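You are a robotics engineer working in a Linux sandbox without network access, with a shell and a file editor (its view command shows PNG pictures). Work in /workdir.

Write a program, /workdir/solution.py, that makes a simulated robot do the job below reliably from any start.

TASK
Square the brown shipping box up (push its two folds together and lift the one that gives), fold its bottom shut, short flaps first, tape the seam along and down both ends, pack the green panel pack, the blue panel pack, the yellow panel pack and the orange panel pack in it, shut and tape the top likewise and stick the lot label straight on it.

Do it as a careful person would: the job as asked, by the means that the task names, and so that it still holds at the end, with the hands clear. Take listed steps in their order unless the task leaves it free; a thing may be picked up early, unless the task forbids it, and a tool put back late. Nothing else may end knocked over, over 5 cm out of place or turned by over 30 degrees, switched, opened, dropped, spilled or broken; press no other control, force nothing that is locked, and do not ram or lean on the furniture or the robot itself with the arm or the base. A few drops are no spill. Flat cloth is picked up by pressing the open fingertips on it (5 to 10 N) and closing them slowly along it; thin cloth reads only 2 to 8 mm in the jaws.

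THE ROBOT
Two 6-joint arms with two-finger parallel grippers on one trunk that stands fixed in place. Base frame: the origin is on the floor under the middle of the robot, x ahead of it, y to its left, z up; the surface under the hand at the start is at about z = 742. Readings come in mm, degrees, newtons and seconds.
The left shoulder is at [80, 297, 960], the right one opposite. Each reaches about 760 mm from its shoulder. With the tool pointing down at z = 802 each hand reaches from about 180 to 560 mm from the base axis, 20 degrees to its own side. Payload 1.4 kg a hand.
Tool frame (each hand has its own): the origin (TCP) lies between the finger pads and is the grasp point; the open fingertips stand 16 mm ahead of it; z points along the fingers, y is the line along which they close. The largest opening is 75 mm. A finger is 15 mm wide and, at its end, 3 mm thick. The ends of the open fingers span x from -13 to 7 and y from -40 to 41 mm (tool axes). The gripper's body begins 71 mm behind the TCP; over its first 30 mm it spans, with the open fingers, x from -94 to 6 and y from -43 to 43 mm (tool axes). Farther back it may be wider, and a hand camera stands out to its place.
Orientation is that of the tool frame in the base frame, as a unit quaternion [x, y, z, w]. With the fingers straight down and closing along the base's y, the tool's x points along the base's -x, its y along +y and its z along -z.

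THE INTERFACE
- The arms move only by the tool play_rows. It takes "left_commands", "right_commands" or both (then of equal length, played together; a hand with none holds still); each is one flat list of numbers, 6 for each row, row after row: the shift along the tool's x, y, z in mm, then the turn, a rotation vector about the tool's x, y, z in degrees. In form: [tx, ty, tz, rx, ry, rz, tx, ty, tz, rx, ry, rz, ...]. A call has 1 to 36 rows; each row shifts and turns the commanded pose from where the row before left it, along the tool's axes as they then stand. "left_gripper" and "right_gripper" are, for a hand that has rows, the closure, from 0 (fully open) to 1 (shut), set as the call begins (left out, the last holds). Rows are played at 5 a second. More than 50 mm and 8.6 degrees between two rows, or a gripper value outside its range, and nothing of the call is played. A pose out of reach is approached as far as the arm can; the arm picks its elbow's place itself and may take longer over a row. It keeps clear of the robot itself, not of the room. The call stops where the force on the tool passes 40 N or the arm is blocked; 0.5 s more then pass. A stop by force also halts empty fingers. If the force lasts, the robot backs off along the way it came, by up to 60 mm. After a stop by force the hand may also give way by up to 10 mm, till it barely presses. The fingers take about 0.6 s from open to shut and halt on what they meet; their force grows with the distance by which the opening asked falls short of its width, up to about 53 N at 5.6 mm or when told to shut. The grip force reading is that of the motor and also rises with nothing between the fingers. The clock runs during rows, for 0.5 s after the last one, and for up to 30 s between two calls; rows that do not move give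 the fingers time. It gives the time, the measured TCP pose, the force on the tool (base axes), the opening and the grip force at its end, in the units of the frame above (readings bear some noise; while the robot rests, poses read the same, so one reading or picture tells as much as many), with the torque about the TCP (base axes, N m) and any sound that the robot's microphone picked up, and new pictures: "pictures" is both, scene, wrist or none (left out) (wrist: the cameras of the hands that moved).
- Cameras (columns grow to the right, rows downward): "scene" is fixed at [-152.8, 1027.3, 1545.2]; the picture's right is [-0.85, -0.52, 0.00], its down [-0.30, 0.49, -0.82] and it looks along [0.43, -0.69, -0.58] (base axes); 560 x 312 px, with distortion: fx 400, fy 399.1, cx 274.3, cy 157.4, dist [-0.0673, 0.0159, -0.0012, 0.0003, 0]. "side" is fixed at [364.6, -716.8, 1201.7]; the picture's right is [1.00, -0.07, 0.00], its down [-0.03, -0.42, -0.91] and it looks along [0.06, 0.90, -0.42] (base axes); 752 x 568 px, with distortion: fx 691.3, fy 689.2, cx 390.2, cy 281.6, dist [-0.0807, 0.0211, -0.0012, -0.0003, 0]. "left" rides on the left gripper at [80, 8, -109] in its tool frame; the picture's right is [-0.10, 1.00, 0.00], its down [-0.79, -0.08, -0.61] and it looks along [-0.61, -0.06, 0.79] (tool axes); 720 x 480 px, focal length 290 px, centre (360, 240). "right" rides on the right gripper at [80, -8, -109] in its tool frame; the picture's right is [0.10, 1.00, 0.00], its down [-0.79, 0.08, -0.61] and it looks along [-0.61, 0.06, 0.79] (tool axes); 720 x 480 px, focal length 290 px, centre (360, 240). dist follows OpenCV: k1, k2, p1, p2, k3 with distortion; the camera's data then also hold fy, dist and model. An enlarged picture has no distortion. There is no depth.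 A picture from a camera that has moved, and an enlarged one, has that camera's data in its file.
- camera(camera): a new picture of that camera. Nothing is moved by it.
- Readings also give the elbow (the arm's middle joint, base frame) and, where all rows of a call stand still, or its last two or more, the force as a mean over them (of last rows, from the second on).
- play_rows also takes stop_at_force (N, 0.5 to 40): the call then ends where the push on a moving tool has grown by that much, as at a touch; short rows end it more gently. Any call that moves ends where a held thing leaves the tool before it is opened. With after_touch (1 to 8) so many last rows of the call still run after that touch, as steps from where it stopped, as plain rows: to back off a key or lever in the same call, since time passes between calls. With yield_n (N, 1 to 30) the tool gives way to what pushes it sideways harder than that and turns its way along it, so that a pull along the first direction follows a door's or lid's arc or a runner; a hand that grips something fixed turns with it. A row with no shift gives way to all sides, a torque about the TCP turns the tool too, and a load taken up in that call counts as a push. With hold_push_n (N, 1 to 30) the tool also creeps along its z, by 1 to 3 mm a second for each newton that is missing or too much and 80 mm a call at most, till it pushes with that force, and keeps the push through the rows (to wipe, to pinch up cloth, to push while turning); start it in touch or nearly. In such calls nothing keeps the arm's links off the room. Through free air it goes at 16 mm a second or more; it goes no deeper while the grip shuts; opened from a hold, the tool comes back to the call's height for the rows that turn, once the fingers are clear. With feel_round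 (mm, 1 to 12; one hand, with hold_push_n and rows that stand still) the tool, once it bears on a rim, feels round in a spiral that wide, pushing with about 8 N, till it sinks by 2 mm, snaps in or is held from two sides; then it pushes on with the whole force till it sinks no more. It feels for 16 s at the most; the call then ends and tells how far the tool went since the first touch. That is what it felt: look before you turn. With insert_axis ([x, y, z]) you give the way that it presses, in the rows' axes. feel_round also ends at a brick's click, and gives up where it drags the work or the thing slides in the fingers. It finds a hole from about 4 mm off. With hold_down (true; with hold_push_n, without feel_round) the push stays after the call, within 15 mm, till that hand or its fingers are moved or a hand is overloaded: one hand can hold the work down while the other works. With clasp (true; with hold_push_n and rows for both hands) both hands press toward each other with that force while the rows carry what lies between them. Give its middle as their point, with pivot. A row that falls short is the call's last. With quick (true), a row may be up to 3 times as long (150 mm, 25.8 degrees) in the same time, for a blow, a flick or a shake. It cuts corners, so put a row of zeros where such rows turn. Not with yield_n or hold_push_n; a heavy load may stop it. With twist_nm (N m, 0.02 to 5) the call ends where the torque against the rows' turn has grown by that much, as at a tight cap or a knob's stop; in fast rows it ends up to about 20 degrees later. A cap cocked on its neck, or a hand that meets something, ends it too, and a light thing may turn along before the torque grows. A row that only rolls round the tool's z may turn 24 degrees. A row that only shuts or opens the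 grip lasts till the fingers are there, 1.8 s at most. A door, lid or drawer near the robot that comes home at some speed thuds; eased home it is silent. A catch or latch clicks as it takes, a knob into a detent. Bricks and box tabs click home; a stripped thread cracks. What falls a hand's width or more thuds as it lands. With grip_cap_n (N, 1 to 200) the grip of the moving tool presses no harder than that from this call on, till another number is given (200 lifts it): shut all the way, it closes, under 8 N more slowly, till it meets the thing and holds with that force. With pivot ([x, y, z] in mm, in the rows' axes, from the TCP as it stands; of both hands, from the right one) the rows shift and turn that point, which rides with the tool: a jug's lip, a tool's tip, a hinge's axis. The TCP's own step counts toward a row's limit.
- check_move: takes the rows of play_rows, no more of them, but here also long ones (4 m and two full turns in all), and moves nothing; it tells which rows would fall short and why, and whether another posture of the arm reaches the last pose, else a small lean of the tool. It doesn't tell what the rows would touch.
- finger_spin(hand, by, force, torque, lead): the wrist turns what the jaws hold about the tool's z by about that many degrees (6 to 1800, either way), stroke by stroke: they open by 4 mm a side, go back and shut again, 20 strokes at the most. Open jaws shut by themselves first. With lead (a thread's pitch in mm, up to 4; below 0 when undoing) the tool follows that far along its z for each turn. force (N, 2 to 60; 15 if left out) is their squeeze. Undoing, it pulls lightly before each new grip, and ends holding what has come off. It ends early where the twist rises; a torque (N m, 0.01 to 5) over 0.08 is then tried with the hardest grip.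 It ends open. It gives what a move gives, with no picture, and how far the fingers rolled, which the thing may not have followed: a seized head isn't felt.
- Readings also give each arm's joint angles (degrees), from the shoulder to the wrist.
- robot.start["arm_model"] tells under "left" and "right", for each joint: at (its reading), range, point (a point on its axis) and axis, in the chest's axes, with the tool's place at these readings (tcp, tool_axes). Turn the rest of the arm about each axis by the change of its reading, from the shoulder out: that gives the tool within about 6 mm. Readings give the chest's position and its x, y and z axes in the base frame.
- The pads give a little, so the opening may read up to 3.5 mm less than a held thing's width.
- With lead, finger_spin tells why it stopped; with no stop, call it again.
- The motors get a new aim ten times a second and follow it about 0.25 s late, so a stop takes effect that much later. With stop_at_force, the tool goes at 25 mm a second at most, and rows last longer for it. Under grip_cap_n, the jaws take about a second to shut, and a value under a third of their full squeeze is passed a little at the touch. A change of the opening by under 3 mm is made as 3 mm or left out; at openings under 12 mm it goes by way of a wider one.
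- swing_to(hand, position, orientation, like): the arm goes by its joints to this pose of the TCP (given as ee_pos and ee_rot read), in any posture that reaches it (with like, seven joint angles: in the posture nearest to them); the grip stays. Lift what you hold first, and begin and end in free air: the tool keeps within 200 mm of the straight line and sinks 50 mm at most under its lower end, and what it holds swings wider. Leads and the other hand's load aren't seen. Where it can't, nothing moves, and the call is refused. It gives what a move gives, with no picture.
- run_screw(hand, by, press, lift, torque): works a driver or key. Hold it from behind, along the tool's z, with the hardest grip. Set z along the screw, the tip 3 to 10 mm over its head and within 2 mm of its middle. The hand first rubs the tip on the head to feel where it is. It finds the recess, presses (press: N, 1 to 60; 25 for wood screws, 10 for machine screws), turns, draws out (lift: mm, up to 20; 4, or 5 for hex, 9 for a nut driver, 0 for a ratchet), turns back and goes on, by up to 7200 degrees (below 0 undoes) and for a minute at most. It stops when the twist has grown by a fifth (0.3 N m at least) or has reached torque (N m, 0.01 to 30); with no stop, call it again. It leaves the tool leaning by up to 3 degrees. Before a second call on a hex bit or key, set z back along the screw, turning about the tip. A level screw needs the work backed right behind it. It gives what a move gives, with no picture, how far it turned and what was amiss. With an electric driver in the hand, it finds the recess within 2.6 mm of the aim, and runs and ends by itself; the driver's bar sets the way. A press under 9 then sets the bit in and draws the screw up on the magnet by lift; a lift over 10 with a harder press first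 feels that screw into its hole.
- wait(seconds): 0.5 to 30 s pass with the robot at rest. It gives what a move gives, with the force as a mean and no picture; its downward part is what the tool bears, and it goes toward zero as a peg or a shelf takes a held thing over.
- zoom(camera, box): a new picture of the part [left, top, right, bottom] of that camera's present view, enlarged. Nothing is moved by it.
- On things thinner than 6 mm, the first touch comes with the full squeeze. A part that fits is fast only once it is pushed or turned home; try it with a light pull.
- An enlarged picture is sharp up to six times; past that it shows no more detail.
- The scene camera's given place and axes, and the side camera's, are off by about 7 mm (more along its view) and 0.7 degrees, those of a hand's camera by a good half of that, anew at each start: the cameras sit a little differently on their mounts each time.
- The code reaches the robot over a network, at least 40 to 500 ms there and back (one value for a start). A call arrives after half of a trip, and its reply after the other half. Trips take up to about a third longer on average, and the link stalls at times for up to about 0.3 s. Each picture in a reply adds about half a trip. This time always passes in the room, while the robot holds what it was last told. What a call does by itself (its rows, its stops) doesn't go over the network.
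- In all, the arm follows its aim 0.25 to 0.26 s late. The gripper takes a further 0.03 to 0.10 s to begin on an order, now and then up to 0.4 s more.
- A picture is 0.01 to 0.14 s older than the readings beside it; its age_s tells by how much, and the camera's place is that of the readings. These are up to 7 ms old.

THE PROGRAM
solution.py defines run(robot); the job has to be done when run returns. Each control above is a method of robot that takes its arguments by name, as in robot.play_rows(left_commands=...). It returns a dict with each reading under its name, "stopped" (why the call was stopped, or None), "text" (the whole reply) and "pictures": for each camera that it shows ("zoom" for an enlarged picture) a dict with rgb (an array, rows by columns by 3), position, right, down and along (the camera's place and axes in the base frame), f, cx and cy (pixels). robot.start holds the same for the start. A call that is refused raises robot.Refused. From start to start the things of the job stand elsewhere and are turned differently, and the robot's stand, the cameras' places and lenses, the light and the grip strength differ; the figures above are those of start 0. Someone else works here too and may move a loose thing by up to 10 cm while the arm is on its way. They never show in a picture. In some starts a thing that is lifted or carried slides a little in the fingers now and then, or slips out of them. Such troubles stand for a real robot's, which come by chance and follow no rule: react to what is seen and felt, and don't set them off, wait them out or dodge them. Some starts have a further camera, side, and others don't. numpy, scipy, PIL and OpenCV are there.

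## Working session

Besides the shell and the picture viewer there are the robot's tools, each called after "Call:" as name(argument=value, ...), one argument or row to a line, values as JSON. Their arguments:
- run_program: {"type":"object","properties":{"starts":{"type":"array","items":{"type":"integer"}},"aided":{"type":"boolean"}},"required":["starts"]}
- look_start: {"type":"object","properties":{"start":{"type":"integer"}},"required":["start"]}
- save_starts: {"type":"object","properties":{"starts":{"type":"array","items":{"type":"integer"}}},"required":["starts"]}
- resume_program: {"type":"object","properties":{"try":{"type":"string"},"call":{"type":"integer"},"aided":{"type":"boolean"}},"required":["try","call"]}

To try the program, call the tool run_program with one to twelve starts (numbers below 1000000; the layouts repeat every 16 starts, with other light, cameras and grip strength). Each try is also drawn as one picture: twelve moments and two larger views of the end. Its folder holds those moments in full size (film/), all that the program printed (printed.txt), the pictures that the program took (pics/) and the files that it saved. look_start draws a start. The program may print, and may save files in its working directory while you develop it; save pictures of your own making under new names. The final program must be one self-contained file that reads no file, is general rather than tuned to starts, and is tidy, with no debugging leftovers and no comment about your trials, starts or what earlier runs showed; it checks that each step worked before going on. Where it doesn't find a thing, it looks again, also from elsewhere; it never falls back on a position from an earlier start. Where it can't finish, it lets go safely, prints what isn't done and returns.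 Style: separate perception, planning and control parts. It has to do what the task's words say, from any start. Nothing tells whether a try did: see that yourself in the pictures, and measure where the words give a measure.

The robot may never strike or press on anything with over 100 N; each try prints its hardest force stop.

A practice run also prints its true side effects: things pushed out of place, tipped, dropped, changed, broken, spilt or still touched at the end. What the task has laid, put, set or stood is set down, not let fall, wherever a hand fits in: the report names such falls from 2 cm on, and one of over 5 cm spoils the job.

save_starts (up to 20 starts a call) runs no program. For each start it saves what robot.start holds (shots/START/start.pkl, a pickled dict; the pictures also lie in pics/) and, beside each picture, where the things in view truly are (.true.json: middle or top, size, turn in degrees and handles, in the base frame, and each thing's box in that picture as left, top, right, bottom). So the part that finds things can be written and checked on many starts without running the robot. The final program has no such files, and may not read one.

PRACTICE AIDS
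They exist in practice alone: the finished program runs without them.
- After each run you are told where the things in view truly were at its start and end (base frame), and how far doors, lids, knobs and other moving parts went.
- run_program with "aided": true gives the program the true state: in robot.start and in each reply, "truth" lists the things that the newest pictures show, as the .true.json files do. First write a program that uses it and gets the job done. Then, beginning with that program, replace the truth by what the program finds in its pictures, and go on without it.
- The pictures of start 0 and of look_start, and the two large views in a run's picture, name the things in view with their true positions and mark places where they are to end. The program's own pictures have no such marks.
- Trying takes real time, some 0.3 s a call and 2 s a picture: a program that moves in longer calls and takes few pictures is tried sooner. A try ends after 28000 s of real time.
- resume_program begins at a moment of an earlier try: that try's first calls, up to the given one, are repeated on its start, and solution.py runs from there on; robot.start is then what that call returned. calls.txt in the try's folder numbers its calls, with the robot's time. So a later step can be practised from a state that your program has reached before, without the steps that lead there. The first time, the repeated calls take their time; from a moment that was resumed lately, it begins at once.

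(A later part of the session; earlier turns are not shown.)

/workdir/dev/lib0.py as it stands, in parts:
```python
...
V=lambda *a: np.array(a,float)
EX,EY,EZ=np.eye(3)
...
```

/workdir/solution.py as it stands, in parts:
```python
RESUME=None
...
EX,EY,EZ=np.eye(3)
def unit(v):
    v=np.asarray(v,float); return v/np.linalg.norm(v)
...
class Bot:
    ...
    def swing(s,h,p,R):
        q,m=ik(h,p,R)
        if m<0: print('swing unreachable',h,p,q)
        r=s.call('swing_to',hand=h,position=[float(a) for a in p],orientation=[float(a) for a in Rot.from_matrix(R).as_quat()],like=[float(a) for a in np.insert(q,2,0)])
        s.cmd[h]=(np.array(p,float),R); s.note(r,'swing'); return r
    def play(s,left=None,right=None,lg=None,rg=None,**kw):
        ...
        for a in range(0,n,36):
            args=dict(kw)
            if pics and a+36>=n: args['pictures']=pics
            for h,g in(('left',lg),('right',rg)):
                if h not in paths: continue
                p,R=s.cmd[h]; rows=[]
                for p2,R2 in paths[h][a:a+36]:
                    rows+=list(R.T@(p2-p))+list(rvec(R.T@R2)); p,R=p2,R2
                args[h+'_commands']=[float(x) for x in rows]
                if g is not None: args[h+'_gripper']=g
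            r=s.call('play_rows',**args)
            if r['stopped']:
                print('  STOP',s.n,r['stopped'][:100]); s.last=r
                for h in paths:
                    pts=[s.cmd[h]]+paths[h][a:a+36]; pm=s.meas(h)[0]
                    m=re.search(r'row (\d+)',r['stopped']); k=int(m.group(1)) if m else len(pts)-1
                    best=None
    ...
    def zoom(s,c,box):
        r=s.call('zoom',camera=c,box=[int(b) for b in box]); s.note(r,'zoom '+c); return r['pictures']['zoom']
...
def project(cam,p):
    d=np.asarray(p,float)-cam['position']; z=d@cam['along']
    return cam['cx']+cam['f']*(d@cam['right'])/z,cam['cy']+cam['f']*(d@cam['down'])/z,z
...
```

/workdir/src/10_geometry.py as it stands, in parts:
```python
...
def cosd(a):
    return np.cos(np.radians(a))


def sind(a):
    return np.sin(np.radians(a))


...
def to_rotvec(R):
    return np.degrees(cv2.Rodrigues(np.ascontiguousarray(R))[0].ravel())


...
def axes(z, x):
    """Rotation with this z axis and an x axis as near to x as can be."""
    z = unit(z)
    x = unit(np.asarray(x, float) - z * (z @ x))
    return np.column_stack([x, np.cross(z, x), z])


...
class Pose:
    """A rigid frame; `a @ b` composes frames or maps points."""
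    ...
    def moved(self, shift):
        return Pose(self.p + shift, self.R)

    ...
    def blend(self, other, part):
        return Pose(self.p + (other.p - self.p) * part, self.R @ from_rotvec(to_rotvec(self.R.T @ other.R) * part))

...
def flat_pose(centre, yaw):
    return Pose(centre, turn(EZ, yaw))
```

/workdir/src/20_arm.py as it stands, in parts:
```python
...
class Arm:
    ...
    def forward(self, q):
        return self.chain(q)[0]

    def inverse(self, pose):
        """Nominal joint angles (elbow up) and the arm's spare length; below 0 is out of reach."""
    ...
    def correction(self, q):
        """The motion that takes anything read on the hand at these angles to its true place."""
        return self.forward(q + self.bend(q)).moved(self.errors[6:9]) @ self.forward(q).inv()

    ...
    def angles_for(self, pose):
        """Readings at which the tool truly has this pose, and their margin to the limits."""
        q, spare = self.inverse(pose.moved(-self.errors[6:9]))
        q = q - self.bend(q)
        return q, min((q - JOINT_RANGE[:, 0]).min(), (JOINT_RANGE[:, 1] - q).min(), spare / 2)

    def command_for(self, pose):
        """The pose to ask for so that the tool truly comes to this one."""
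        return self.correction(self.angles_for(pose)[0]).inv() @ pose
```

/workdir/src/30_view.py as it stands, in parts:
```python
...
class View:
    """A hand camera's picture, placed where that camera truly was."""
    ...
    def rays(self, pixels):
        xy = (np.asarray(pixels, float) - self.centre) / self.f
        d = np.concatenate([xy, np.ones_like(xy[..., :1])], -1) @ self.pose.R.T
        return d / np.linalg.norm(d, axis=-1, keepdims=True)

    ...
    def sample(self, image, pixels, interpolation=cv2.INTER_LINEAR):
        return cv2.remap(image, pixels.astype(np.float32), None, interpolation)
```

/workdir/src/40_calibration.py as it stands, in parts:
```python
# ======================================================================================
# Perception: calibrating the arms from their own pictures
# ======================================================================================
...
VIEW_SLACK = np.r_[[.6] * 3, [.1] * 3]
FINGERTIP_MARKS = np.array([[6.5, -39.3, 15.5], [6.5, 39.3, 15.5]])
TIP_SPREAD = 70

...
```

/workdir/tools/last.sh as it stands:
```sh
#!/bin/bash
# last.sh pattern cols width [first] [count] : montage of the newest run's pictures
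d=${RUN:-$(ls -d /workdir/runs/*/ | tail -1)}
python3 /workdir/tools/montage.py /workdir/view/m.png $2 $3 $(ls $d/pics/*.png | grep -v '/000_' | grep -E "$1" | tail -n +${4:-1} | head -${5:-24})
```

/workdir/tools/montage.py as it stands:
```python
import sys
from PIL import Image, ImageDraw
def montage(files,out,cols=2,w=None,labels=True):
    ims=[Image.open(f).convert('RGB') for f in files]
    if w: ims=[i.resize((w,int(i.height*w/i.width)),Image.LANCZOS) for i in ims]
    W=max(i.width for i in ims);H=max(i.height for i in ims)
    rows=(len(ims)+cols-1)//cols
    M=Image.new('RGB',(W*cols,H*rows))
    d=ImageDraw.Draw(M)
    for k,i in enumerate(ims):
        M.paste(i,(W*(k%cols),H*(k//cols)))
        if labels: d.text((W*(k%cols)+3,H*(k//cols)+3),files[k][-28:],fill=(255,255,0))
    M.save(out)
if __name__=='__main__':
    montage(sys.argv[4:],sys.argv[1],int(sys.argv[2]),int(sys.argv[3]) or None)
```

```bash
cd /workdir && ls shots/0/pics; python3 - <<'E'
import json,glob
f=glob.glob('shots/0/pics/*side*.true.json')[0]
d=json.load(open(f))
print(type(d))
for t in (d if isinstance(d,list) else d.get('things',d)): print(t)
E
```

```text
000_left.json
000_left.png
000_left.true.json
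000_right.json
000_right.png
000_right.true.json
000_scene.json
000_scene.png
000_scene.true.json
000_side.json
000_side.png
000_side.true.json
<class 'dict'>
{'name': 'brown shipping box', 'centre': [430.0, 105.0, 744.0], 'size': [220.0, 101.0, 4.0], 'yaw': -94.0, 'tilt': 0, 'foot_top_z': [742.0, 745.0]}
{'name': 'green panel pack', 'centre': [298.0, 418.0, 760.0], 'size': [82.0, 46.0, 40.0], 'yaw': -43.0, 'tilt': 0, 'foot_top_z': [740.0, 780.0], 'box': [287, 217, 339, 251]}
{'name': 'brown shipping box inside', 'top': [385.0, 108.0, 820.0], 'size': [208.0, 138.0], 'yaw': -94.0}
{'name': 'blue panel pack', 'centre': [335.0, 299.0, 760.0], 'size': [82.0, 46.0, 40.0], 'yaw': 27.0, 'tilt': 0, 'foot_top_z': [740.0, 780.0], 'box': [304, 242, 363, 284]}
{'name': 'yellow panel pack', 'centre': [322.0, -218.0, 761.0], 'size': [82.0, 46.0, 40.0], 'yaw': -16.0, 'tilt': 2, 'foot_top_z': [740.0, 782.0], 'box': [259, 446, 361, 525]}
{'name': 'orange panel pack', 'centre': [494.0, -202.0, 760.0], 'size': [82.0, 46.0, 40.0], 'yaw': 10.0, 'tilt': 0, 'foot_top_z': [740.0, 780.0], 'box': [444, 429, 544, 501]}
{'name': 'lot label', 'centre': [397.0, 425.0, 815.0], 'size': [60.0, 90.0, 0.0], 'yaw': -84.0, 'tilt': 0, 'foot_top_z': [814.0, 816.0], 'box': [341, 196, 397, 211]}
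{'name': 'brown shipping box back bottom flap', 'centre': [330.0, -38.0, 753.0], 'handles': [[297.0, -71.0, 753.0]], 'moves': 'turns', 'axis': [-0.08, -1.0, 0.0], 'pivot': [368.0, -41.0, 753.0], 'now': 0.0, 'shut_open': [90.0, 0.0], 'box': [277, 337, 363, 444]}
{'name': 'brown shipping box right bottom flap', 'centre': [331.0, -73.0, 746.0], 'handles': [[303.0, -47.0, 746.0]], 'moves': 'turns', 'axis': [0.08, 1.0, -0.03], 'pivot': [369.0, -76.0, 746.0], 'now': -0.0, 'shut_open': [90.0, 0.0], 'box': [282, 442, 354, 446]}
{'name': 'brown shipping box back wall', 'centre': [418.0, -45.0, 753.0], 'moves': 'turns', 'axis': [-1.0, 0.08, 0.0], 'pivot': [410.0, -154.0, 751.0], 'now': 178.0, 'shut_open': [90.0, 0.0], 'box': [350, 336, 451, 446]}
{'name': 'brown shipping box right wall', 'centre': [415.0, -80.0, 746.0], 'moves': 'turns', 'axis': [-1.0, 0.08, 0.0], 'pivot': [421.0, -5.0, 745.0], 'now': 2.0, 'shut_open': [90.0, 0.0], 'box': [354, 445, 445, 449]}
{'name': 'brown shipping box front bottom flap', 'centre': [341.0, 112.0, 744.0], 'handles': [[314.0, 150.0, 744.0]], 'moves': 'turns', 'axis': [0.08, 1.0, 0.0], 'pivot': [379.0, 109.0, 744.0], 'now': 0.0, 'shut_open': [90.0, 0.0], 'box': [306, 293, 362, 338]}
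{'name': 'brown shipping box left bottom flap', 'centre': [348.0, 147.0, 750.0], 'handles': [[316.0, 125.0, 751.0]], 'moves': 'turns', 'axis': [-0.08, -1.0, 0.03], 'pivot': [386.0, 144.0, 750.0], 'now': 0.0, 'shut_open': [90.0, 0.0], 'box': [308, 290, 371, 337]}
{'name': 'brown shipping box left wall', 'centre': [433.0, 140.0, 750.0], 'moves': 'turns', 'axis': [-1.0, 0.08, 0.0], 'pivot': [427.0, 65.0, 751.0], 'now': 2.0, 'shut_open': [90.0, 0.0], 'box': [365, 290, 439, 337]}
{'name': 'brown shipping box back top flap', 'centre': [507.0, -52.0, 753.0], 'handles': [[536.0, -54.0, 753.0]], 'moves': 'turns', 'axis': [0.08, 1.0, 0.0], 'pivot': [469.0, -49.0, 753.0], 'now': 0.0, 'shut_open': [90.0, 0.0], 'box': [441, 337, 523, 442]}
{'name': 'label feeder', 'centre': [434.0, 429.0, 777.0], 'size': [120.0, 118.0, 75.0], 'yaw': -84.0, 'tilt': 0, 'foot_top_z': [740.0, 815.0], 'box': [353, 191, 431, 257]}
```

```bash
cd /workdir && sed -i 's/^TIP_SPREAD = 70/TIP_SPREAD = .8/; s/\[\[6.5, -39.3, 15.5\], \[6.5, 39.3, 15.5\]\]/[[6.2, -39.2, 15.5], [6.2, 39.2, 15.5]]/' src/40_calibration.py && cat > src/70_control.py <<'E'
# ======================================================================================
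# Control: moving the hands
# ======================================================================================

ROWS_PER_CALL = 36


class Rig:
    """Moves the hands by their true poses and keeps the latest readings."""

    def __init__(self, robot):
        self.robot, self.reading = robot, robot.start
        self.arms = {hand: Arm(hand) for hand in HANDS}
        self.aim = {hand: self.read_pose(hand) for hand in HANDS}

    def read_pose(self, hand):
        return Pose(self.reading[hand + '_ee_pos'], Rotation.from_quat(self.reading[hand + '_ee_rot']).as_matrix())

    def angles(self, hand):
        return np.array(self.reading[hand + '_joint angles'])[[0, 1, 3, 4, 5, 6]]

    def opening(self, hand):
        return self.reading[hand + '_width']

    def force(self, hand):
        return np.array(self.reading.get(hand + '_mean force') or self.reading[hand + '_force'])

    def tool(self, hand):
        """Where the tool truly is."""
        return self.arms[hand].correction(self.angles(hand)) @ self.read_pose(hand)

    def target(self, hand):
        """The true pose that the present command stands for."""
        arm = self.arms[hand]
        return arm.correction(arm.inverse(self.aim[hand])[0]) @ self.aim[hand]

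    def look(self, hand):
        return View(self.robot.camera(camera=hand)['pictures'][hand], self.arms[hand], self.angles(hand), self.opening(hand))

    def play(self, commands, grips=None, **options):
        """Plays commanded poses, one a row; returns False where the robot stopped short."""
        count = max(map(len, commands.values()))
        commands = {hand: poses + poses[-1:] * (count - len(poses)) for hand, poses in commands.items()}
        for first in range(0, count, ROWS_PER_CALL):
            parts = {hand: [self.aim[hand]] + poses[first:first + ROWS_PER_CALL] for hand, poses in commands.items()}
            arguments = {hand + '_gripper': float(grip) for hand, grip in (grips or {}).items() if grip is not None}
            for hand, poses in parts.items():
                steps = [a.inv() @ b for a, b in zip(poses, poses[1:])]
                arguments[hand + '_commands'] = [float(x) for step in steps for x in (*step.p, *to_rotvec(step.R))]
            self.reading = self.robot.play_rows(**arguments, **options)
            if self.reading['stopped']:
                self.aim.update({hand: self.aim_after_stop(hand, poses) for hand, poses in parts.items()})
                return False
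            self.aim.update({hand: poses[-1] for hand, poses in parts.items()})
        return True

    def aim_after_stop(self, hand, poses):
        """A stop leaves the command on the rows' line, as far along as the tool got."""
        named = re.search(r'row (\d+)', self.reading['stopped'])
        last = min(int(named.group(1)), len(poses) - 1) if named else len(poses) - 1
        first = max(last - 3, 0) if named else 0
        line = [poses[i].blend(poses[i + 1], part) for i in range(first, last) for part in np.linspace(0, 1, 11)]
        now = self.read_pose(hand)
        return min(line[::-1] or poses[:1], key=lambda pose: np.hypot(*(pose.gap(now) * vec(1, 3))))

    def follow(self, paths, grips=None, step=30, spin=6, rest=0, **options):
        """Leads the hands through their waypoints together, `step` mm and `spin` degrees a row at most."""
        at = {hand: self.target(hand) for hand in paths}
        commands = {hand: [] for hand in paths}
        for i in range(max(map(len, paths.values()))):
            to = {hand: path[min(i, len(path) - 1)] for hand, path in paths.items()}
            count = int(np.ceil(max(1, *(np.max(at[hand].gap(to[hand]) / vec(step, spin)) for hand in paths))))
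            for hand in paths:
                commands[hand] += [self.arms[hand].command_for(at[hand].blend(to[hand], (k + 1) / count)) for k in range(count)]
            at = to
        return self.play({hand: poses + poses[-1:] * rest for hand, poses in commands.items()}, grips, **options)

    def move(self, hand, *waypoints, grip=None, **options):
        return self.follow({hand: waypoints}, {hand: grip}, **options)

    def shift(self, hand, by, **options):
        return self.move(hand, self.target(hand).moved(by), **options)

    def grip(self, hand, closure, rows=3, **options):
        return self.play({hand: [self.aim[hand]] * rows}, {hand: closure}, **options)

    def sweep(self, routes, grips=None, **options):
        """Leads the arms by their joints through lists of joint angles."""
        commands = {}
        for hand, route in routes.items():
            arm = self.arms[hand]
            commands[hand], at = [], arm.inverse(self.aim[hand])[0]
            for q in route:
                probe = [arm.forward(at + (q - at) * part) for part in np.linspace(0, 1, 21)]
                count = int(np.ceil(max(1, 20 * np.max([a.gap(b) / vec(42, 8) for a, b in zip(probe, probe[1:])]))))
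                commands[hand] += [arm.forward(at + (q - at) * (k + 1) / count) for k in range(count)]
                at = q
        return self.play(commands, grips, **options)

    def settle(self, goals, tolerance=1.0, tries=3):
        """Nudges resting hands until they are truly at their goals."""
        for _ in range(tries):
            off = {hand: goal for hand, goal in goals.items() if np.max(self.tool(hand).gap(goal) / vec(1, .7)) > tolerance}
            if not off:
                break
            nudged = {}
            for hand, goal in off.items():
                tool, target = self.tool(hand), self.target(hand)
                nudged[hand] = [Pose(target.p + goal.p - tool.p, goal.R @ tool.R.T @ target.R)]
            self.follow(nudged)


E
cat > dev/harness.py <<'E'
# ---------------------------------------------------------------- development harness
import pickle, time, traceback
np.set_printoptions(precision=1, suppress=True, linewidth=200)
KNOWN={0:{'left':[0.41,-0.23,-0.07,-4.66,1.24,-3.95,-18.8,-5.4,1.0,-1.3,-5.22,1.44,-0.39,0.32,0.19],
          'right':[0.46,-0.13,-0.35,3.17,1.71,-2.48,10.6,2.4,-3.6,3.74,-1.21,0.7,0.34,0.01,0]}}
class Spy:
    def __init__(s,robot):
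        s.r=robot; s.start=robot.start; s.n=0; s.log=[]; s.truth={}; s.cams={}; s.mem={}; s.rig=None; s.pics=True
        if RESUME: s.n=RESUME['n']; s.truth=RESUME['truth']; s.mem=pickle.loads(RESUME['mem'])
        s.note(robot.start,'start',{})
    def note(s,r,what,kw):
        for t in r.get('truth') or []: s.truth[t['name'].replace('brown shipping ','')]=t
        s.cams.update(r.get('pictures') or {})
        e={k:v for k,v in r.items() if k!='truth'}; e.update(n=s.n,what=what,truth=dict(s.truth),args={k:v for k,v in kw.items() if 'commands' not in k})
        if not s.pics: e.pop('pictures',None)
        s.log.append(e)
    def snap(s):
        if s.rig:
            g=s.rig; s.log[-1].update(aim={h:(p.p,p.R) for h,p in g.aim.items()},errors={h:a.errors.copy() for h,a in g.arms.items()},
                read={k:v for k,v in g.reading.items() if k not in('pictures','truth')},mem=pickle.dumps(s.mem))
    def __getattr__(s,name):
        def f(**kw):
            s.snap(); r=getattr(s.r,name)(**kw); s.n+=1; s.note(r,name,kw)
            if r.get('stopped'): print('  STOP',s.n,r['stopped'][:110])
            m=re.search(r'[^.\n]*(sound|heard|click|thud|crack|rasp|tear)[^.\n]*',r.get('text',''),re.I)
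            if m: print('  SOUND',s.n,m.group(0)[:120])
            return r
        return f
    def save(s): s.snap(); pickle.dump(s.log,open('log.pkl','wb'))
class Dev(Rig):
    def __init__(s,spy):
        if RESUME: spy.start=RESUME['read']
        Rig.__init__(s,spy); spy.rig=s; s.T=spy.truth; s.mem=spy.mem
        if RESUME:
            s.aim={h:Pose(*p) for h,p in RESUME['aim'].items()}
            for h in HANDS: s.arms[h].errors=np.array(RESUME['errors'][h])
    def known(s,k=0):
        for h in HANDS: s.arms[h].errors=np.array(KNOWN[k][h],float)
    def play(s,commands,grips=None,**o):
        for h,ps in commands.items():
            qs=[s.arms[h].inverse(p) for p in ps]
            ms=[min((q-JOINT_RANGE[:,0]).min(),(JOINT_RANGE[:,1]-q).min(),sp/2) for q,sp in qs]; k=int(np.argmin(ms))
            if ms[k]<0: print('  UNREACH',h,k,len(ps),ps[k].p,qs[k][0],round(ms[k],1))
        return Rig.play(s,commands,grips,**o)
    def jump(s,grips=None,**routes):
        return s.sweep({h:[s.arms[h].angles_for(p)[0] for p in (r if isinstance(r,(list,tuple)) else [r])] for h,r in routes.items()},grips)
    def cam(s,c='side'): return s.robot.camera(camera=c)['pictures'][c]
    def zoom_at(s,c,p,half):
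        if c in HANDS:
            v=s.look(c); (u,w),z=v.project(p); cam=s.robot.cams[c]
        else:
            cam=s.robot.cams[c] if c in s.robot.cams else s.cam(c)
            d=np.asarray(p,float)-cam['position']; z=d@cam['along']; u,w=cam['cx']+cam['f']*(d@cam['right'])/z,cam['cy']+cam['f']*(d@cam['down'])/z
        r=cam['f']*half/z; H,W=cam['rgb'].shape[:2]; h=r*H/W
        return s.robot.zoom(camera=c,box=[int(x) for x in(max(0,u-r),max(0,w-h),min(W,u+r),min(H,w+h))])
    def show(s,tag='',hands=HANDS):
        o=f'[{s.robot.n}] t={s.reading["time"]} {tag}'
        for h in hands: o+=f' | {h[0]} {s.tool(h).p} lag{s.target(h).p-s.tool(h).p} F{s.force(h)} w{s.opening(h)}'
        print(o)
    def state(s,tag=''):
        short=lambda k:''.join(w[0].upper() if w in('top','bottom') else w[0] for w in k.split()[1:] if w!='flap')
        b=s.T['box']
        print(f'   [{s.robot.n}]',tag,' '.join(f"{short(k)}{t['now']:.0f}" for k,t in sorted(s.T.items(),key=lambda kt:short(kt[0])[::-1]) if 'now' in t and k.startswith('box')),b['centre'],b['yaw'],b['tilt'])
    def flat(s):
        t=s.T['box']; return flat_pose((*t['centre'][:2],742),t['yaw'])
def tip(p,R,off=(0,0,16)): return Pose(np.asarray(p,float)-R@np.array(off,float),R)
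def lean(toward,angle,x):
    """tool pointing down, its tip leaning toward `toward` by angle"""
    return axes(-EZ*cosd(angle)+unit(toward)*sind(angle),x)
def run(robot):
    spy=Spy(robot)
    try: main(Dev(spy))
    except Exception: traceback.print_exc(); print(traceback.format_exc())
    finally: spy.save()
E
cat > build.py <<'E'
#!/usr/bin/env python3
# build.py [RUNNO[_start]:CALL] files...   -> solution.py = src/* + dev/harness.py + files, with the state of that moment embedded
import sys,glob,pickle,os
a=sys.argv[1:]; head='RESUME=None\n'
if ':' in a[0]:
    run,call=a.pop(0).split(':'); run,_,st=run.partition('_'); d=glob.glob(f'/workdir/runs/{int(run):03d}_start{st or "*"}')[0]
    log=pickle.load(open(d+'/log.pkl','rb')); e=[x for x in log if x['n']==int(call)][0]
    head='import pickle\nRESUME=pickle.loads(%r)\n'%pickle.dumps({k:e[k] for k in('n','aim','errors','read','mem','truth')})
    print('resume',os.path.basename(d),call,e['what'])
src=sorted(glob.glob('/workdir/src/*.py'))
open('/workdir/solution.py','w').write(head+''.join(open(f).read() for f in src+['/workdir/dev/harness.py']+a))
compile(open('/workdir/solution.py').read(),'solution.py','exec')
E
cat > dev/e4.py <<'E'
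def main(g):
    g.known(); B=g.flat(); O=B.p; u,v=B.R[:,0],B.R[:,1]
    Rl=lean(u,45,-v)
    R=lambda t: lean(-u,t,-v)
    g.jump(left=tip(O-u*125+EZ*100,Rl),right=tip(O+u*272+EZ*120,R(25)),grips={'left':1,'right':1})
    g.follow({'left':[tip(O-u*125+EZ*25,Rl)],'right':[tip(O+u*272+EZ*25,R(25))]}); g.show('above')
    g.move('left',tip(O-u*125-EZ*15,Rl),step=5,stop_at_force=4); g.show()
    g.move('right',tip(O+u*272-EZ*15,R(25)),step=5,stop_at_force=4); g.show()
    print('tip z',[(g.tool(h)@(0,0,16))[2] for h in HANDS])
    g.follow({'left':[tip(O-u*110+EZ*0,Rl)],'right':[tip(O+u*245+EZ*5,R(25))]},step=4); g.show('pinch'); g.cam(); g.state()
    H=O+u*110+EZ*3
    def arc(a,r=135): return tip(H+r*(u*cosd(a)+EZ*sind(a)),R(25+min(a,90)/6))
    a0=0
    for a in (25,70,105):
        g.move('right',*[arc(x) for x in np.arange(a0+2.5,a+.1,2.5)]); g.cam(); g.show(a); g.state(); a0=a
    g.move('right',arc(105,125),step=3); g.cam(); g.show('down'); g.state()
    g.shift('left',-u*20+EZ*6,step=4); g.cam(); g.show('left away'); g.state()
    g.shift('left',-u*110+EZ*110); g.cam(); g.state()
    for a in (120,135,147):
        g.move('right',*[arc(x,125) for x in np.arange(a0+3,a+.1,3)]); g.cam(); g.show(a); g.state(); a0=a
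    g.move('right',*[arc(x,130) for x in np.arange(144,75,-3)]); g.cam(); g.show('back'); g.state()
E
./build.py dev/e4.py
```

```text
(no output)
```

Call:
run_program(
  starts=[0],
  aided=true,
)

```text
start 0: the program ran to its end; ended at 38 s after 26 calls; force stops 0; side effects: lot carton right is still touched; picture: runs/009_start0/film.png
truly, at the start (base frame, mm): brown shipping box middle [430.0, 105.0, 744.0], turned -94.0 degrees; green panel pack middle [298.0, 418.0, 760.0], turned -43.0 degrees; brown shipping box inside top [385.0, 108.0, 820.0], turned -94.0 degrees; blue panel pack middle [335.0, 299.0, 760.0], turned 27.0 degrees; yellow panel pack middle [322.0, -218.0, 761.0], turned -16.0 degrees; orange panel pack middle [494.0, -202.0, 760.0], turned 10.0 degrees; lot label middle [397.0, 425.0, 815.0], turned -84.0 degrees; brown shipping box back bottom flap middle [330.0, -38.0, 753.0], turned to 0.0 degrees (shut 90.0, open 0.0); brown shipping box right bottom flap middle [331.0, -73.0, 746.0], turned to -0.0 degrees (shut 90.0, open 0.0); brown shipping box back wall middle [418.0, -45.0, 753.0], turned to 178.0 degrees (shut 90.0, open 0.0); brown shipping box right wall middle [415.0, -80.0, 746.0], turned to 2.0 degrees (shut 90.0, open 0.0); brown shipping box front bottom flap middle [341.0, 112.0, 744.0], turned to 0.0 degrees (shut 90.0, open 0.0); brown shipping box left bottom flap middle [348.0, 147.0, 750.0], turned to 0.0 degrees (shut 90.0, open 0.0); brown shipping box left wall middle [433.0, 140.0, 750.0], turned to 2.0 degrees (shut 90.0, open 0.0); brown shipping box back top flap middle [507.0, -52.0, 753.0], turned to 0.0 degrees (shut 90.0, open 0.0); label feeder middle [434.0, 429.0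, 777.0], turned -84.0 degrees
truly, at the end (base frame, mm): brown shipping box middle [428.0, 102.0, 744.0], turned -94.0 degrees; green panel pack middle [298.0, 418.0, 760.0], turned -43.0 degrees; brown shipping box inside top [383.0, 105.0, 820.0], turned -94.0 degrees; blue panel pack middle [335.0, 299.0, 760.0], turned 27.0 degrees; yellow panel pack middle [322.0, -218.0, 761.0], turned -16.0 degrees; orange panel pack middle [494.0, -202.0, 760.0], turned 10.0 degrees; lot label middle [397.0, 425.0, 815.0], turned -84.0 degrees; brown shipping box right wall middle [420.0, -13.0, 821.0], turned to 87.5 degrees (shut 90.0, open 0.0); label feeder middle [434.0, 429.0, 777.0], turned -84.0 degrees; brown shipping box left wall middle [435.0, 211.0, 821.0], turned to 87.5 degrees (shut 90.0, open 0.0); brown shipping box right top flap middle [505.0, -18.0, 820.0], turned to -0.0 degrees (shut 90.0, open 0.0); brown shipping box back wall middle [427.0, 96.0, 897.0], turned to 92.5 degrees (shut 90.0, open 0.0); brown shipping box right bottom flap middle [335.0, -7.0, 820.0], turned to -0.0 degrees (shut 90.0, open 0.0); brown shipping box left top flap middle [520.0, 205.0, 821.0], turned to -0.0 degrees (shut 90.0, open 0.0); brown shipping box back top flap middle [516.0, 90.0, 897.0], turned to 0.0 degrees (shut 90.0, open 0.0); brown shipping box left bottom flap middle [350.0, 215.0, 821.0], turned to 1.3 degrees (shut 90.0, open 0.0)
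truly, parts that move: brown shipping box back bottom flap turns from 90 (shut) to 0 (open) degrees: 0 at the start, 0 to 0 on the way, 0 at the end; brown shipping box right bottom flap turns from 90 (shut) to 0 (open) degrees: -0 at the start, -0 to -0 on the way, -0 at the end; brown shipping box back wall turns from 90 (shut) to 0 (open) degrees: 178 at the start, 45 to 178 on the way, 92.5 at the end; brown shipping box right wall turns from 90 (shut) to 0 (open) degrees: 2 at the start, 2 to 135 on the way, 87.5 at the end; brown shipping box front bottom flap turns from 90 (shut) to 0 (open) degrees: 0 at the start, 0 to 0 on the way, 0 at the end; brown shipping box left bottom flap turns from 90 (shut) to 0 (open) degrees: 0 at the start, 0 to 2.1 on the way, 1.3 at the end; brown shipping box left wall turns from 90 (shut) to 0 (open) degrees: 2 at the start, 2 to 135 on the way, 87.5 at the end; brown shipping box back top flap turns from 90 (shut) to 0 (open) degrees: 0 at the start, 0 to 0 on the way, 0 at the end
.4] w0.0
   [8]  bB0 fB0 lB0 rB-0 bT0 fT0 lT0 rT-0 bw178 lw2 rw2 [429.0, 114.0, 756.0] -95.0 7
  SOUND 9 left_grasp_force: 38
[10] t=17.5 70 | l [438.  233.9 751.2] lag[ 0.5 -7.9  2.1] F[-0.9  3.6  1.7] w0.0 | r [416.6 -73.6 888.3] lag[ 1.9 13.2 -3.6] F[-0.3 -6.2  4.3] w0.0
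   [10]  bB0 fB0 lB0 rB-0 bT0 fT0 lT0 rT-0 bw117 lw63 rw63 [429.0, 114.0, 744.0] -94.0 0
  SOUND 11 left_grasp_force: 38
[12] t=21.2 105 | l [437.9 233.8 751.2] lag[ 0.5 -7.8  2.1] F[-0.2  2.1  1.4] w0.0 | r [425.4  22.1 901.4] lag[ -1.3  -2.3 -13.8] F[-1.5 -1.7  2.1] w0.0
   [12]  bB0 fB0 lB0 rB-0 bT0 fT0 lT0 rT-0 bw77 lw103 rw103 [429.0, 114.0, 745.0] -94.0 1
  SOUND 13 left_grasp_force: 38
[14] t=22.8 down | l [437.9 233.8 751.2] lag[ 0.5 -7.8  2.1] F[1.4 2.1 1.4] w0.0 | r [429.1  24.9 900.2] lag[ -5.2  -7.6 -22.2] F[ 0.2 -0.2  5.5] w0.0
   [14]  bB0 fB0 lB0 rB-0 bT0 fT0 lT0 rT-0 bw76 lw104 rw104 [429.0, 114.0, 745.0] -94.0 1
  SOUND 15 left_grasp_force: 38
[16] t=24.9 left away | l [438.8 246.5 759.4] lag[ 1.  -0.5 -0.1] F[-0.2 -0.6  0.4] w0.0 | r [429.1  24.9 900.3] lag[ -5.2  -7.6 -22.3] F[ 0.5 -0.1  3.8] w0.0
   [16]  bB0 fB0 lB-0 rB-0 bT0 fT0 lT-0 rT-0 bw77 lw103 rw103 [429.0, 114.0, 744.0] -94.0 0
  UNREACH left 5 6 [454.2 353.4 885.5] [-21.3  69.2  33.8 104.5  48.6 -29.3] -16.5
  SOUND 17 left_grasp_force: 38
   [18]  bB0 fB0 lB-0 rB-0 bT0 fT0 lT-0 rT-0 bw77 lw103 rw103 [429.0, 114.0, 744.0] -94.0 0
  SOUND 19 left_grasp_force: 38
[20] t=28.7 120 | l [444.8 322.2 837.3] lag[ 2.8 33.5 32.1] F[ 0.4 -0.1  0.2] w0.0 | r [429.2  56.4 888.5] lag[ -3.2  -9.1 -23. ] F[-1.1 -0.4  3.3] w0.0
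   [20]  bB0 fB0 lB-0 rB-0 bT0 fT0 lT-0 rT-0 bw64 lw116 rw116 [429.0, 114.0, 744.0] -94.0 0
  SOUND 21 left_grasp_force: 38
[22] t=30.6 135 | l [444.8 322.2 837.3] lag[ 2.8 33.5 32.1] F[0.5 0.2 0.8] w0.0 | r [431.1  85.  869.9] lag[ -3.3 -11.8 -24.3] F[-0.2  0.3  4.1] w0.0
   [22]  bB0 fB0 lB1 rB-0 bT0 fT0 lT-0 rT-0 bw50 lw130 rw130 [429.0, 113.0, 744.0] -94.0 0
  SOUND 23 left_grasp_force: 38
[24] t=32.2 147 | l [444.1 324.4 835.9] lag[ 3.4 31.2 33.4] F[-0.9  0.  -0.5] w0.0 | r [435.1  96.  859.7] lag[ -6.1  -6.4 -34.3] F[-3.2 -4.4  7.8] w0.0
   [24]  bB0 fB0 lB2 rB-0 bT0 fT0 lT-0 rT-0 bw45 lw135 rw135 [433.0, 113.0, 744.0] -93.0 0
  SOUND 25 left_grasp_force: 38
[26] t=37.8 back | l [444.2 324.4 836. ] lag[ 3.3 31.2 33.3] F[-0.3 -0.1  0.3] w0.0 | r [423.7 -29.8 903.5] lag[ -3.9 -11.8 -18.8] F[0.1 1.8 4.6] w0.0
   [26]  bB0 fB0 lB1 rB-0 bT0 fT0 lT-0 rT-0 bw92 lw88 rw88 [428.0, 102.0, 744.0] -94.0 0
```

```bash
cd /workdir && sed -i "s/(sound|heard|click|thud|crack|rasp|tear)/\\\\b(sound|heard|click|thud|crack|rasp|tear)/" dev/harness.py && grep -n "heard" dev/harness.py && tools/last.sh side 3 500 4 6
```

```text
25:            m=re.search(r'[^.\n]*\b(sound|heard|click|thud|crack|rasp|tear)[^.\n]*',r.get('text',''),re.I)
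```

View /workdir/view/m.png

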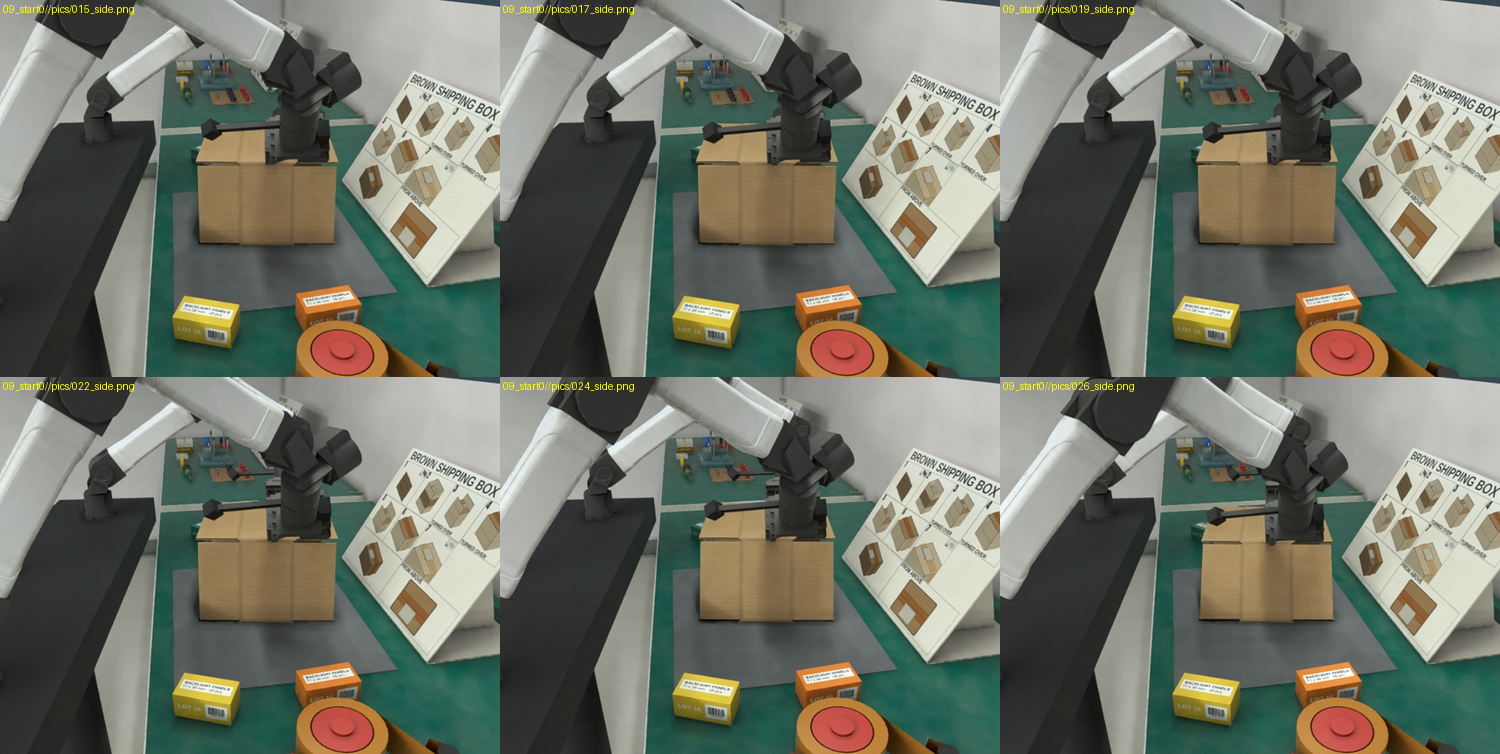

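```bash
cd /workdir && ls runs/005_start0/pics | head -20; ls runs/004_start0/pics runs/003_start0/pics view; RUN=runs/005_start0 tools/last.sh 'right|zoom' 2 720 1 4
```

```text
000_left.json
000_left.png
000_right.json
000_right.png
000_scene.json
000_scene.png
000_side.json
000_side.png
002_right.json
002_right.png
003_zoom.json
003_zoom.png
006_right.json
006_right.png
007_zoom.json
007_zoom.png
016_zoom.json
016_zoom.png
017_left.json
017_left.png
runs/003_start0/pics:
000_left.json
000_left.png
000_right.json
000_right.png
000_scene.json
000_scene.png
000_side.json
000_side.png
032_right.json
032_right.png
032_scene.json
032_scene.png
034_right.json
034_right.png

runs/004_start0/pics:
000_left.json
000_left.png
000_right.json
000_right.png
000_scene.json
000_scene.png
000_side.json
000_side.png
002_right.json
002_right.png
003_right.json
003_right.png
004_right.json
004_right.png
005_zoom.json
005_zoom.png
006_right.json
006_right.png
008_zoom.json
008_zoom.png
009_right.json
009_right.png
011_zoom.json
011_zoom.png

view:
kin_007_start0.pkl
kin_007_start5.pkl
m.png
m2.png
sfm_007_start0.pkl
sfm_007_start5.pkl
```

View /workdir/view/m.png

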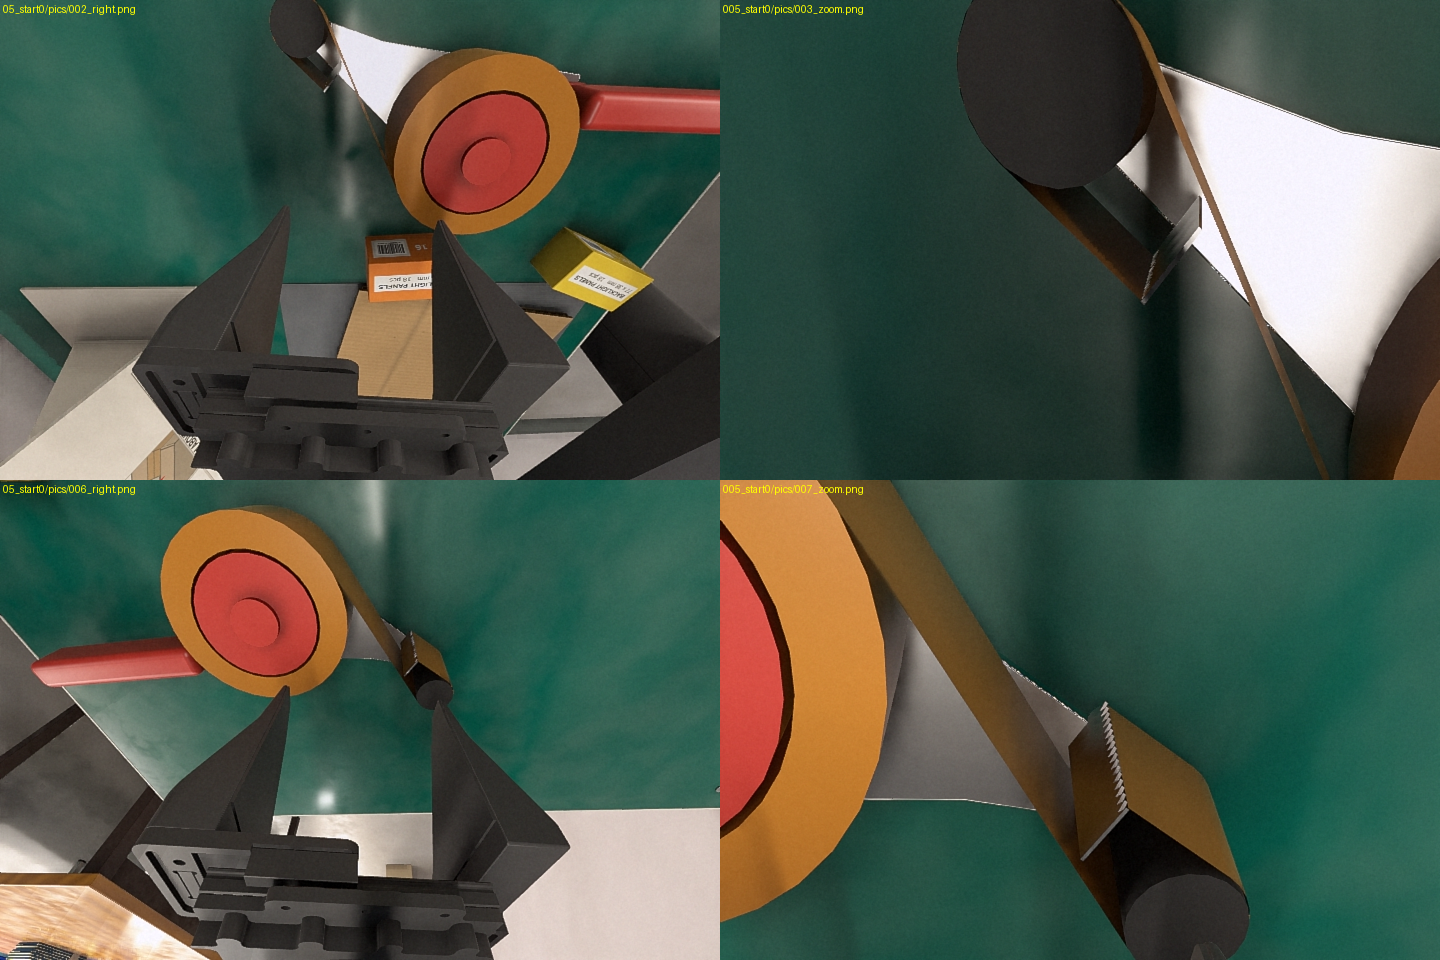

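```bash
cd /workdir && cat > tools/lib.py <<'E'
# offline helpers: exec the src modules, load logs, build Views
import glob,pickle,sys,os,json
RESUME=None
for _f in sorted(glob.glob('/workdir/src/*.py')): exec(compile(open(_f).read(),_f,'exec'))
exec(open('/workdir/dev/harness.py').read())
from PIL import Image
def load(run,start='*'):
    return pickle.load(open(glob.glob(f'/workdir/runs/{int(run):03d}_start{start}')[0]+'/log.pkl','rb'))
def arms_of(errors):
    arms={h:Arm(h) for h in HANDS}
    for h in HANDS: arms[h].errors=np.array(errors[h],float)
    return arms
def views_of(log,arms=None):
    """{call: View} for hand pictures and their zooms"""
    arms=arms or arms_of(log[-1]['errors']); out={}; last=None
    for k,e in enumerate(log):
        if 'left_joint angles' in e: last=e
        elif last is None: last=e['read']
        for c,p in (e.get('pictures') or {}).items():
            h=c if c in HANDS else None
            if c=='zoom':
                h=[h for h in HANDS if np.linalg.norm(np.array(p['position'])-last[h+'_ee_pos'])<150]; h=h[0] if h else None
            if h: out[(e.get('n',k),c)]=View(p,arms[h],np.array(last[h+'_joint angles'])[[0,1,3,4,5,6]],last[h+'_width'])
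    return out
def ortho(view,frame,xr,yr,res=.5):
    xs=np.arange(*xr,res); ys=np.arange(yr[1],yr[0],-res); X,Y=np.meshgrid(xs,ys)
    px,d=view.project(frame@np.stack([X,Y,0*X],-1)); px[d<5]=-10
    return view.sample(view.rgb,px)
def grid(img,xr,yr,res=.5,step=20):
    img=img.copy()
    for x in range(int(np.ceil(xr[0]/step))*step,int(xr[1]),step):
        c=int((x-xr[0])/res); img[::3,c]=(0,255,255); cv2.putText(img,str(x),(c+1,10),0,.33,(255,255,0))
    for y in range(int(np.ceil(yr[0]/step))*step,int(yr[1]),step):
        r=int((yr[1]-y)/res)-1; img[r,::3]=(0,255,255); cv2.putText(img,str(y),(0,r-1),0,.33,(255,255,0))
    return img
def sheet(imgs,cols,out='/workdir/view/m.png',w=None):
    if w: imgs=[cv2.resize(i,(w,int(i.shape[0]*w/i.shape[1])),interpolation=cv2.INTER_AREA) for i in imgs]
    imgs=[np.dstack([i]*3) if i.ndim==2 else i for i in imgs]
    H=max(i.shape[0] for i in imgs); W=max(i.shape[1] for i in imgs); rows=-(-len(imgs)//cols)
    M=np.zeros((H*rows,W*cols,3),np.uint8)
    for k,i in enumerate(imgs): M[H*(k//cols):H*(k//cols)+i.shape[0],W*(k%cols):W*(k%cols)+i.shape[1]]=i
    Image.fromarray(M).save(out)
def triangulate(pairs):
    A=np.zeros((3,3)); b=np.zeros(3)
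    for v,px in pairs:
        d=v.rays(px); P=np.eye(3)-np.outer(d,d); A+=P; b+=P@v.pose.p
    p=np.linalg.solve(A,b); return p,[round(float(np.linalg.norm(v.project(p)[0]-px)),1) for v,px in pairs]
E
python3 - <<'E'
exec(open('/workdir/tools/lib.py').read())
arms=arms_of(KNOWN[0])
for r in (4,5):
    log=load(r); V=views_of(log,arms); print(r,[(k,v.pose.p.round()) for k,v in V.items()][:8])
    for e in log:
        for t in e.get('truth') or []:
            if 'gun' in t['name']: T=t
print(T)
E
```

```text
4 [((0, 'right'), array([ 194.,  -38., 1062.])), ((0, 'left'), array([ 214.,  260., 1096.])), ((2, 'right'), array([ 322., -352., 1101.])), ((3, 'right'), array([ 391., -352., 1014.])), ((4, 'right'), array([ 451., -350.,  982.])), ((5, 'zoom'), array([ 451., -350.,  982.])), ((6, 'right'), array([ 520., -429.,  986.])), ((7, 'zoom'), array([ 520., -429.,  986.]))]
5 [((0, 'right'), array([ 194.,  -38., 1062.])), ((0, 'left'), array([ 214.,  260., 1096.])), ((2, 'right'), array([ 578., -370.,  956.])), ((3, 'zoom'), array([ 579., -369.,  956.])), ((5, 'right'), array([ 561., -258.,  960.])), ((6, 'zoom'), array([ 560., -259.,  959.])), ((14, 'right'), array([ 329., -201.,  863.])), ((14, 'left'), array([356., 313., 827.]))]
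{'name': 'red tape gun', 'centre': [452.0, -332.0, 769.0], 'size': [307.0, 125.0, 58.0], 'yaw': 6.0, 'tilt': 0, 'foot_top_z': [740.0, 798.0], 'handles': [[361.0, -359.0, 769.0]]}
```

```bash
cd /workdir && python3 - <<'E'
exec(open('/workdir/tools/lib.py').read())
arms=arms_of(KNOWN[0])
V4=views_of(load(4),arms); V5=views_of(load(5),arms)
xr,yr=(-80,270),(-50,95)
ims=[]
for v,z in((V4[3,'right'],786),(V4[4,'right'],795),(V5[2,'right'],795),(V5[5,'right'],795)):
    ims.append(grid(ortho(v,flat_pose((361,-359,z),6),xr,yr,.45),xr,yr,.45))
sheet(ims,2)
E
```

```text
(no output)
```

View /workdir/view/m.png

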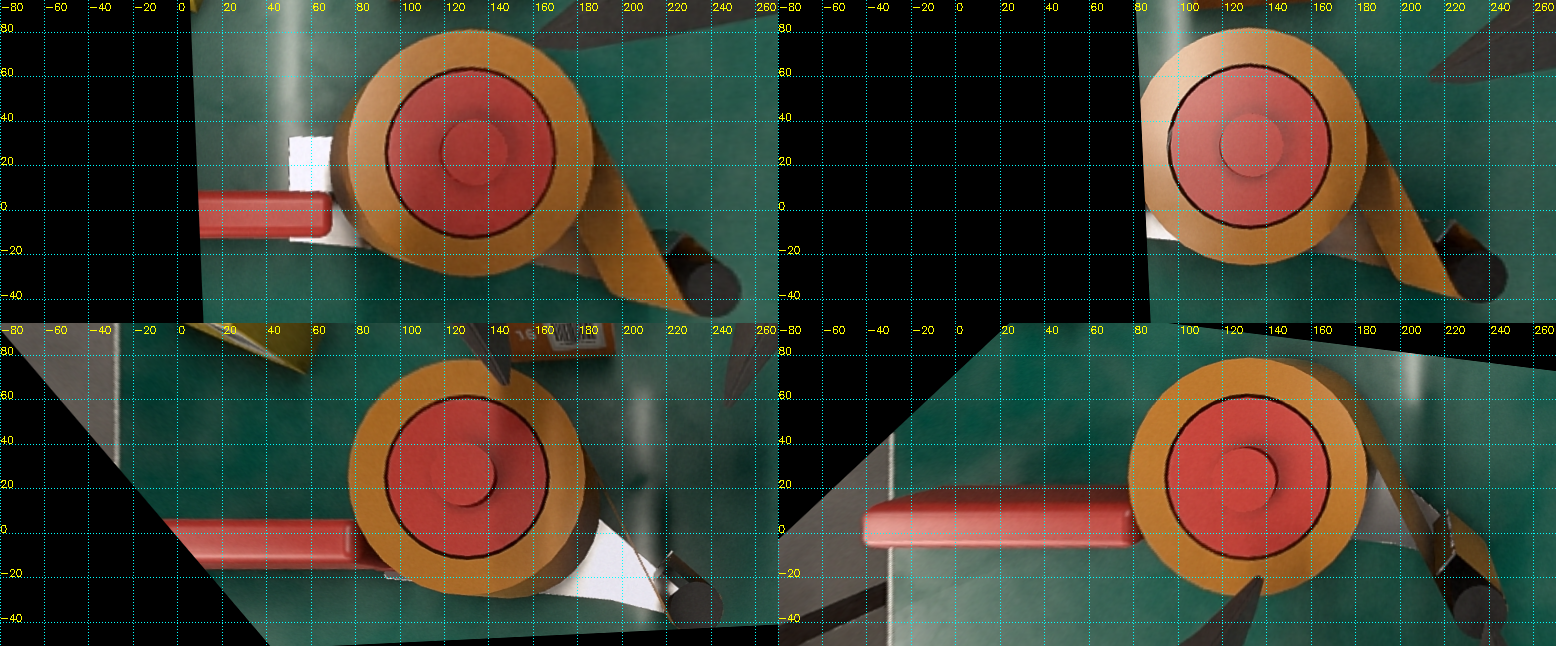

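```bash
cd /workdir
python3 - <<'E'
exec(open('/workdir/tools/lib.py').read())
arms={h:Arm(h) for h in HANDS}
def clasp(h,C,f,pitch,al,sg=1,half=110):
    a=np.cross(EZ,f); n=-SIDE[h]*a; d=f*sind(pitch)+EZ*cosd(pitch)
    return tip(C-n*half,axes(n*cosd(al)+d*sind(al),sg*d),(-10 if sg>0 else 5,0,16))
for al in (20,30):
  for sg in (1,-1):
    for x in (330,400,470):
      for z in (795,817,868,905):
        ok=[p for p in range(30,270,5) if arms['left'].angles_for(clasp('left',vec(x,0,z),EX,p,al,sg))[1]>4]
        print(al,sg,x,z,(min(ok),max(ok)) if ok else None,end=' | ')
      print()
E
```

```text
20 1 330 795 (140, 245) | 20 1 330 817 (135, 240) | 20 1 330 868 (125, 235) | 20 1 330 905 (120, 230) | 
20 1 400 795 (125, 230) | 20 1 400 817 (125, 230) | 20 1 400 868 (115, 225) | 20 1 400 905 (110, 220) | 
20 1 470 795 (115, 215) | 20 1 470 817 (110, 215) | 20 1 470 868 (105, 210) | 20 1 470 905 (100, 205) | 
20 -1 330 795 (125, 255) | 20 -1 330 817 (125, 250) | 20 -1 330 868 (115, 245) | 20 -1 330 905 (110, 240) | 
20 -1 400 795 (115, 240) | 20 -1 400 817 (110, 240) | 20 -1 400 868 (105, 230) | 20 -1 400 905 (100, 225) | 
20 -1 470 795 (100, 225) | 20 -1 470 817 (100, 225) | 20 -1 470 868 (95, 220) | 20 -1 470 905 (90, 215) | 
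30 1 330 795 (140, 240) | 30 1 330 817 (135, 235) | 30 1 330 868 (135, 230) | 30 1 330 905 (130, 225) | 
30 1 400 795 (125, 225) | 30 1 400 817 (125, 225) | 30 1 400 868 (115, 220) | 30 1 400 905 (110, 215) | 
30 1 470 795 (115, 210) | 30 1 470 817 (115, 210) | 30 1 470 868 (105, 205) | 30 1 470 905 (100, 205) | 
30 -1 330 795 (130, 245) | 30 -1 330 817 (125, 245) | 30 -1 330 868 (120, 240) | 30 -1 330 905 (110, 230) | 
30 -1 400 795 (120, 235) | 30 -1 400 817 (115, 230) | 30 -1 400 868 (110, 225) | 30 -1 400 905 (105, 220) | 
30 -1 470 795 (105, 220) | 30 -1 470 817 (105, 215) | 30 -1 470 868 (100, 215) | 30 -1 470 905 (95, 210) | 
```

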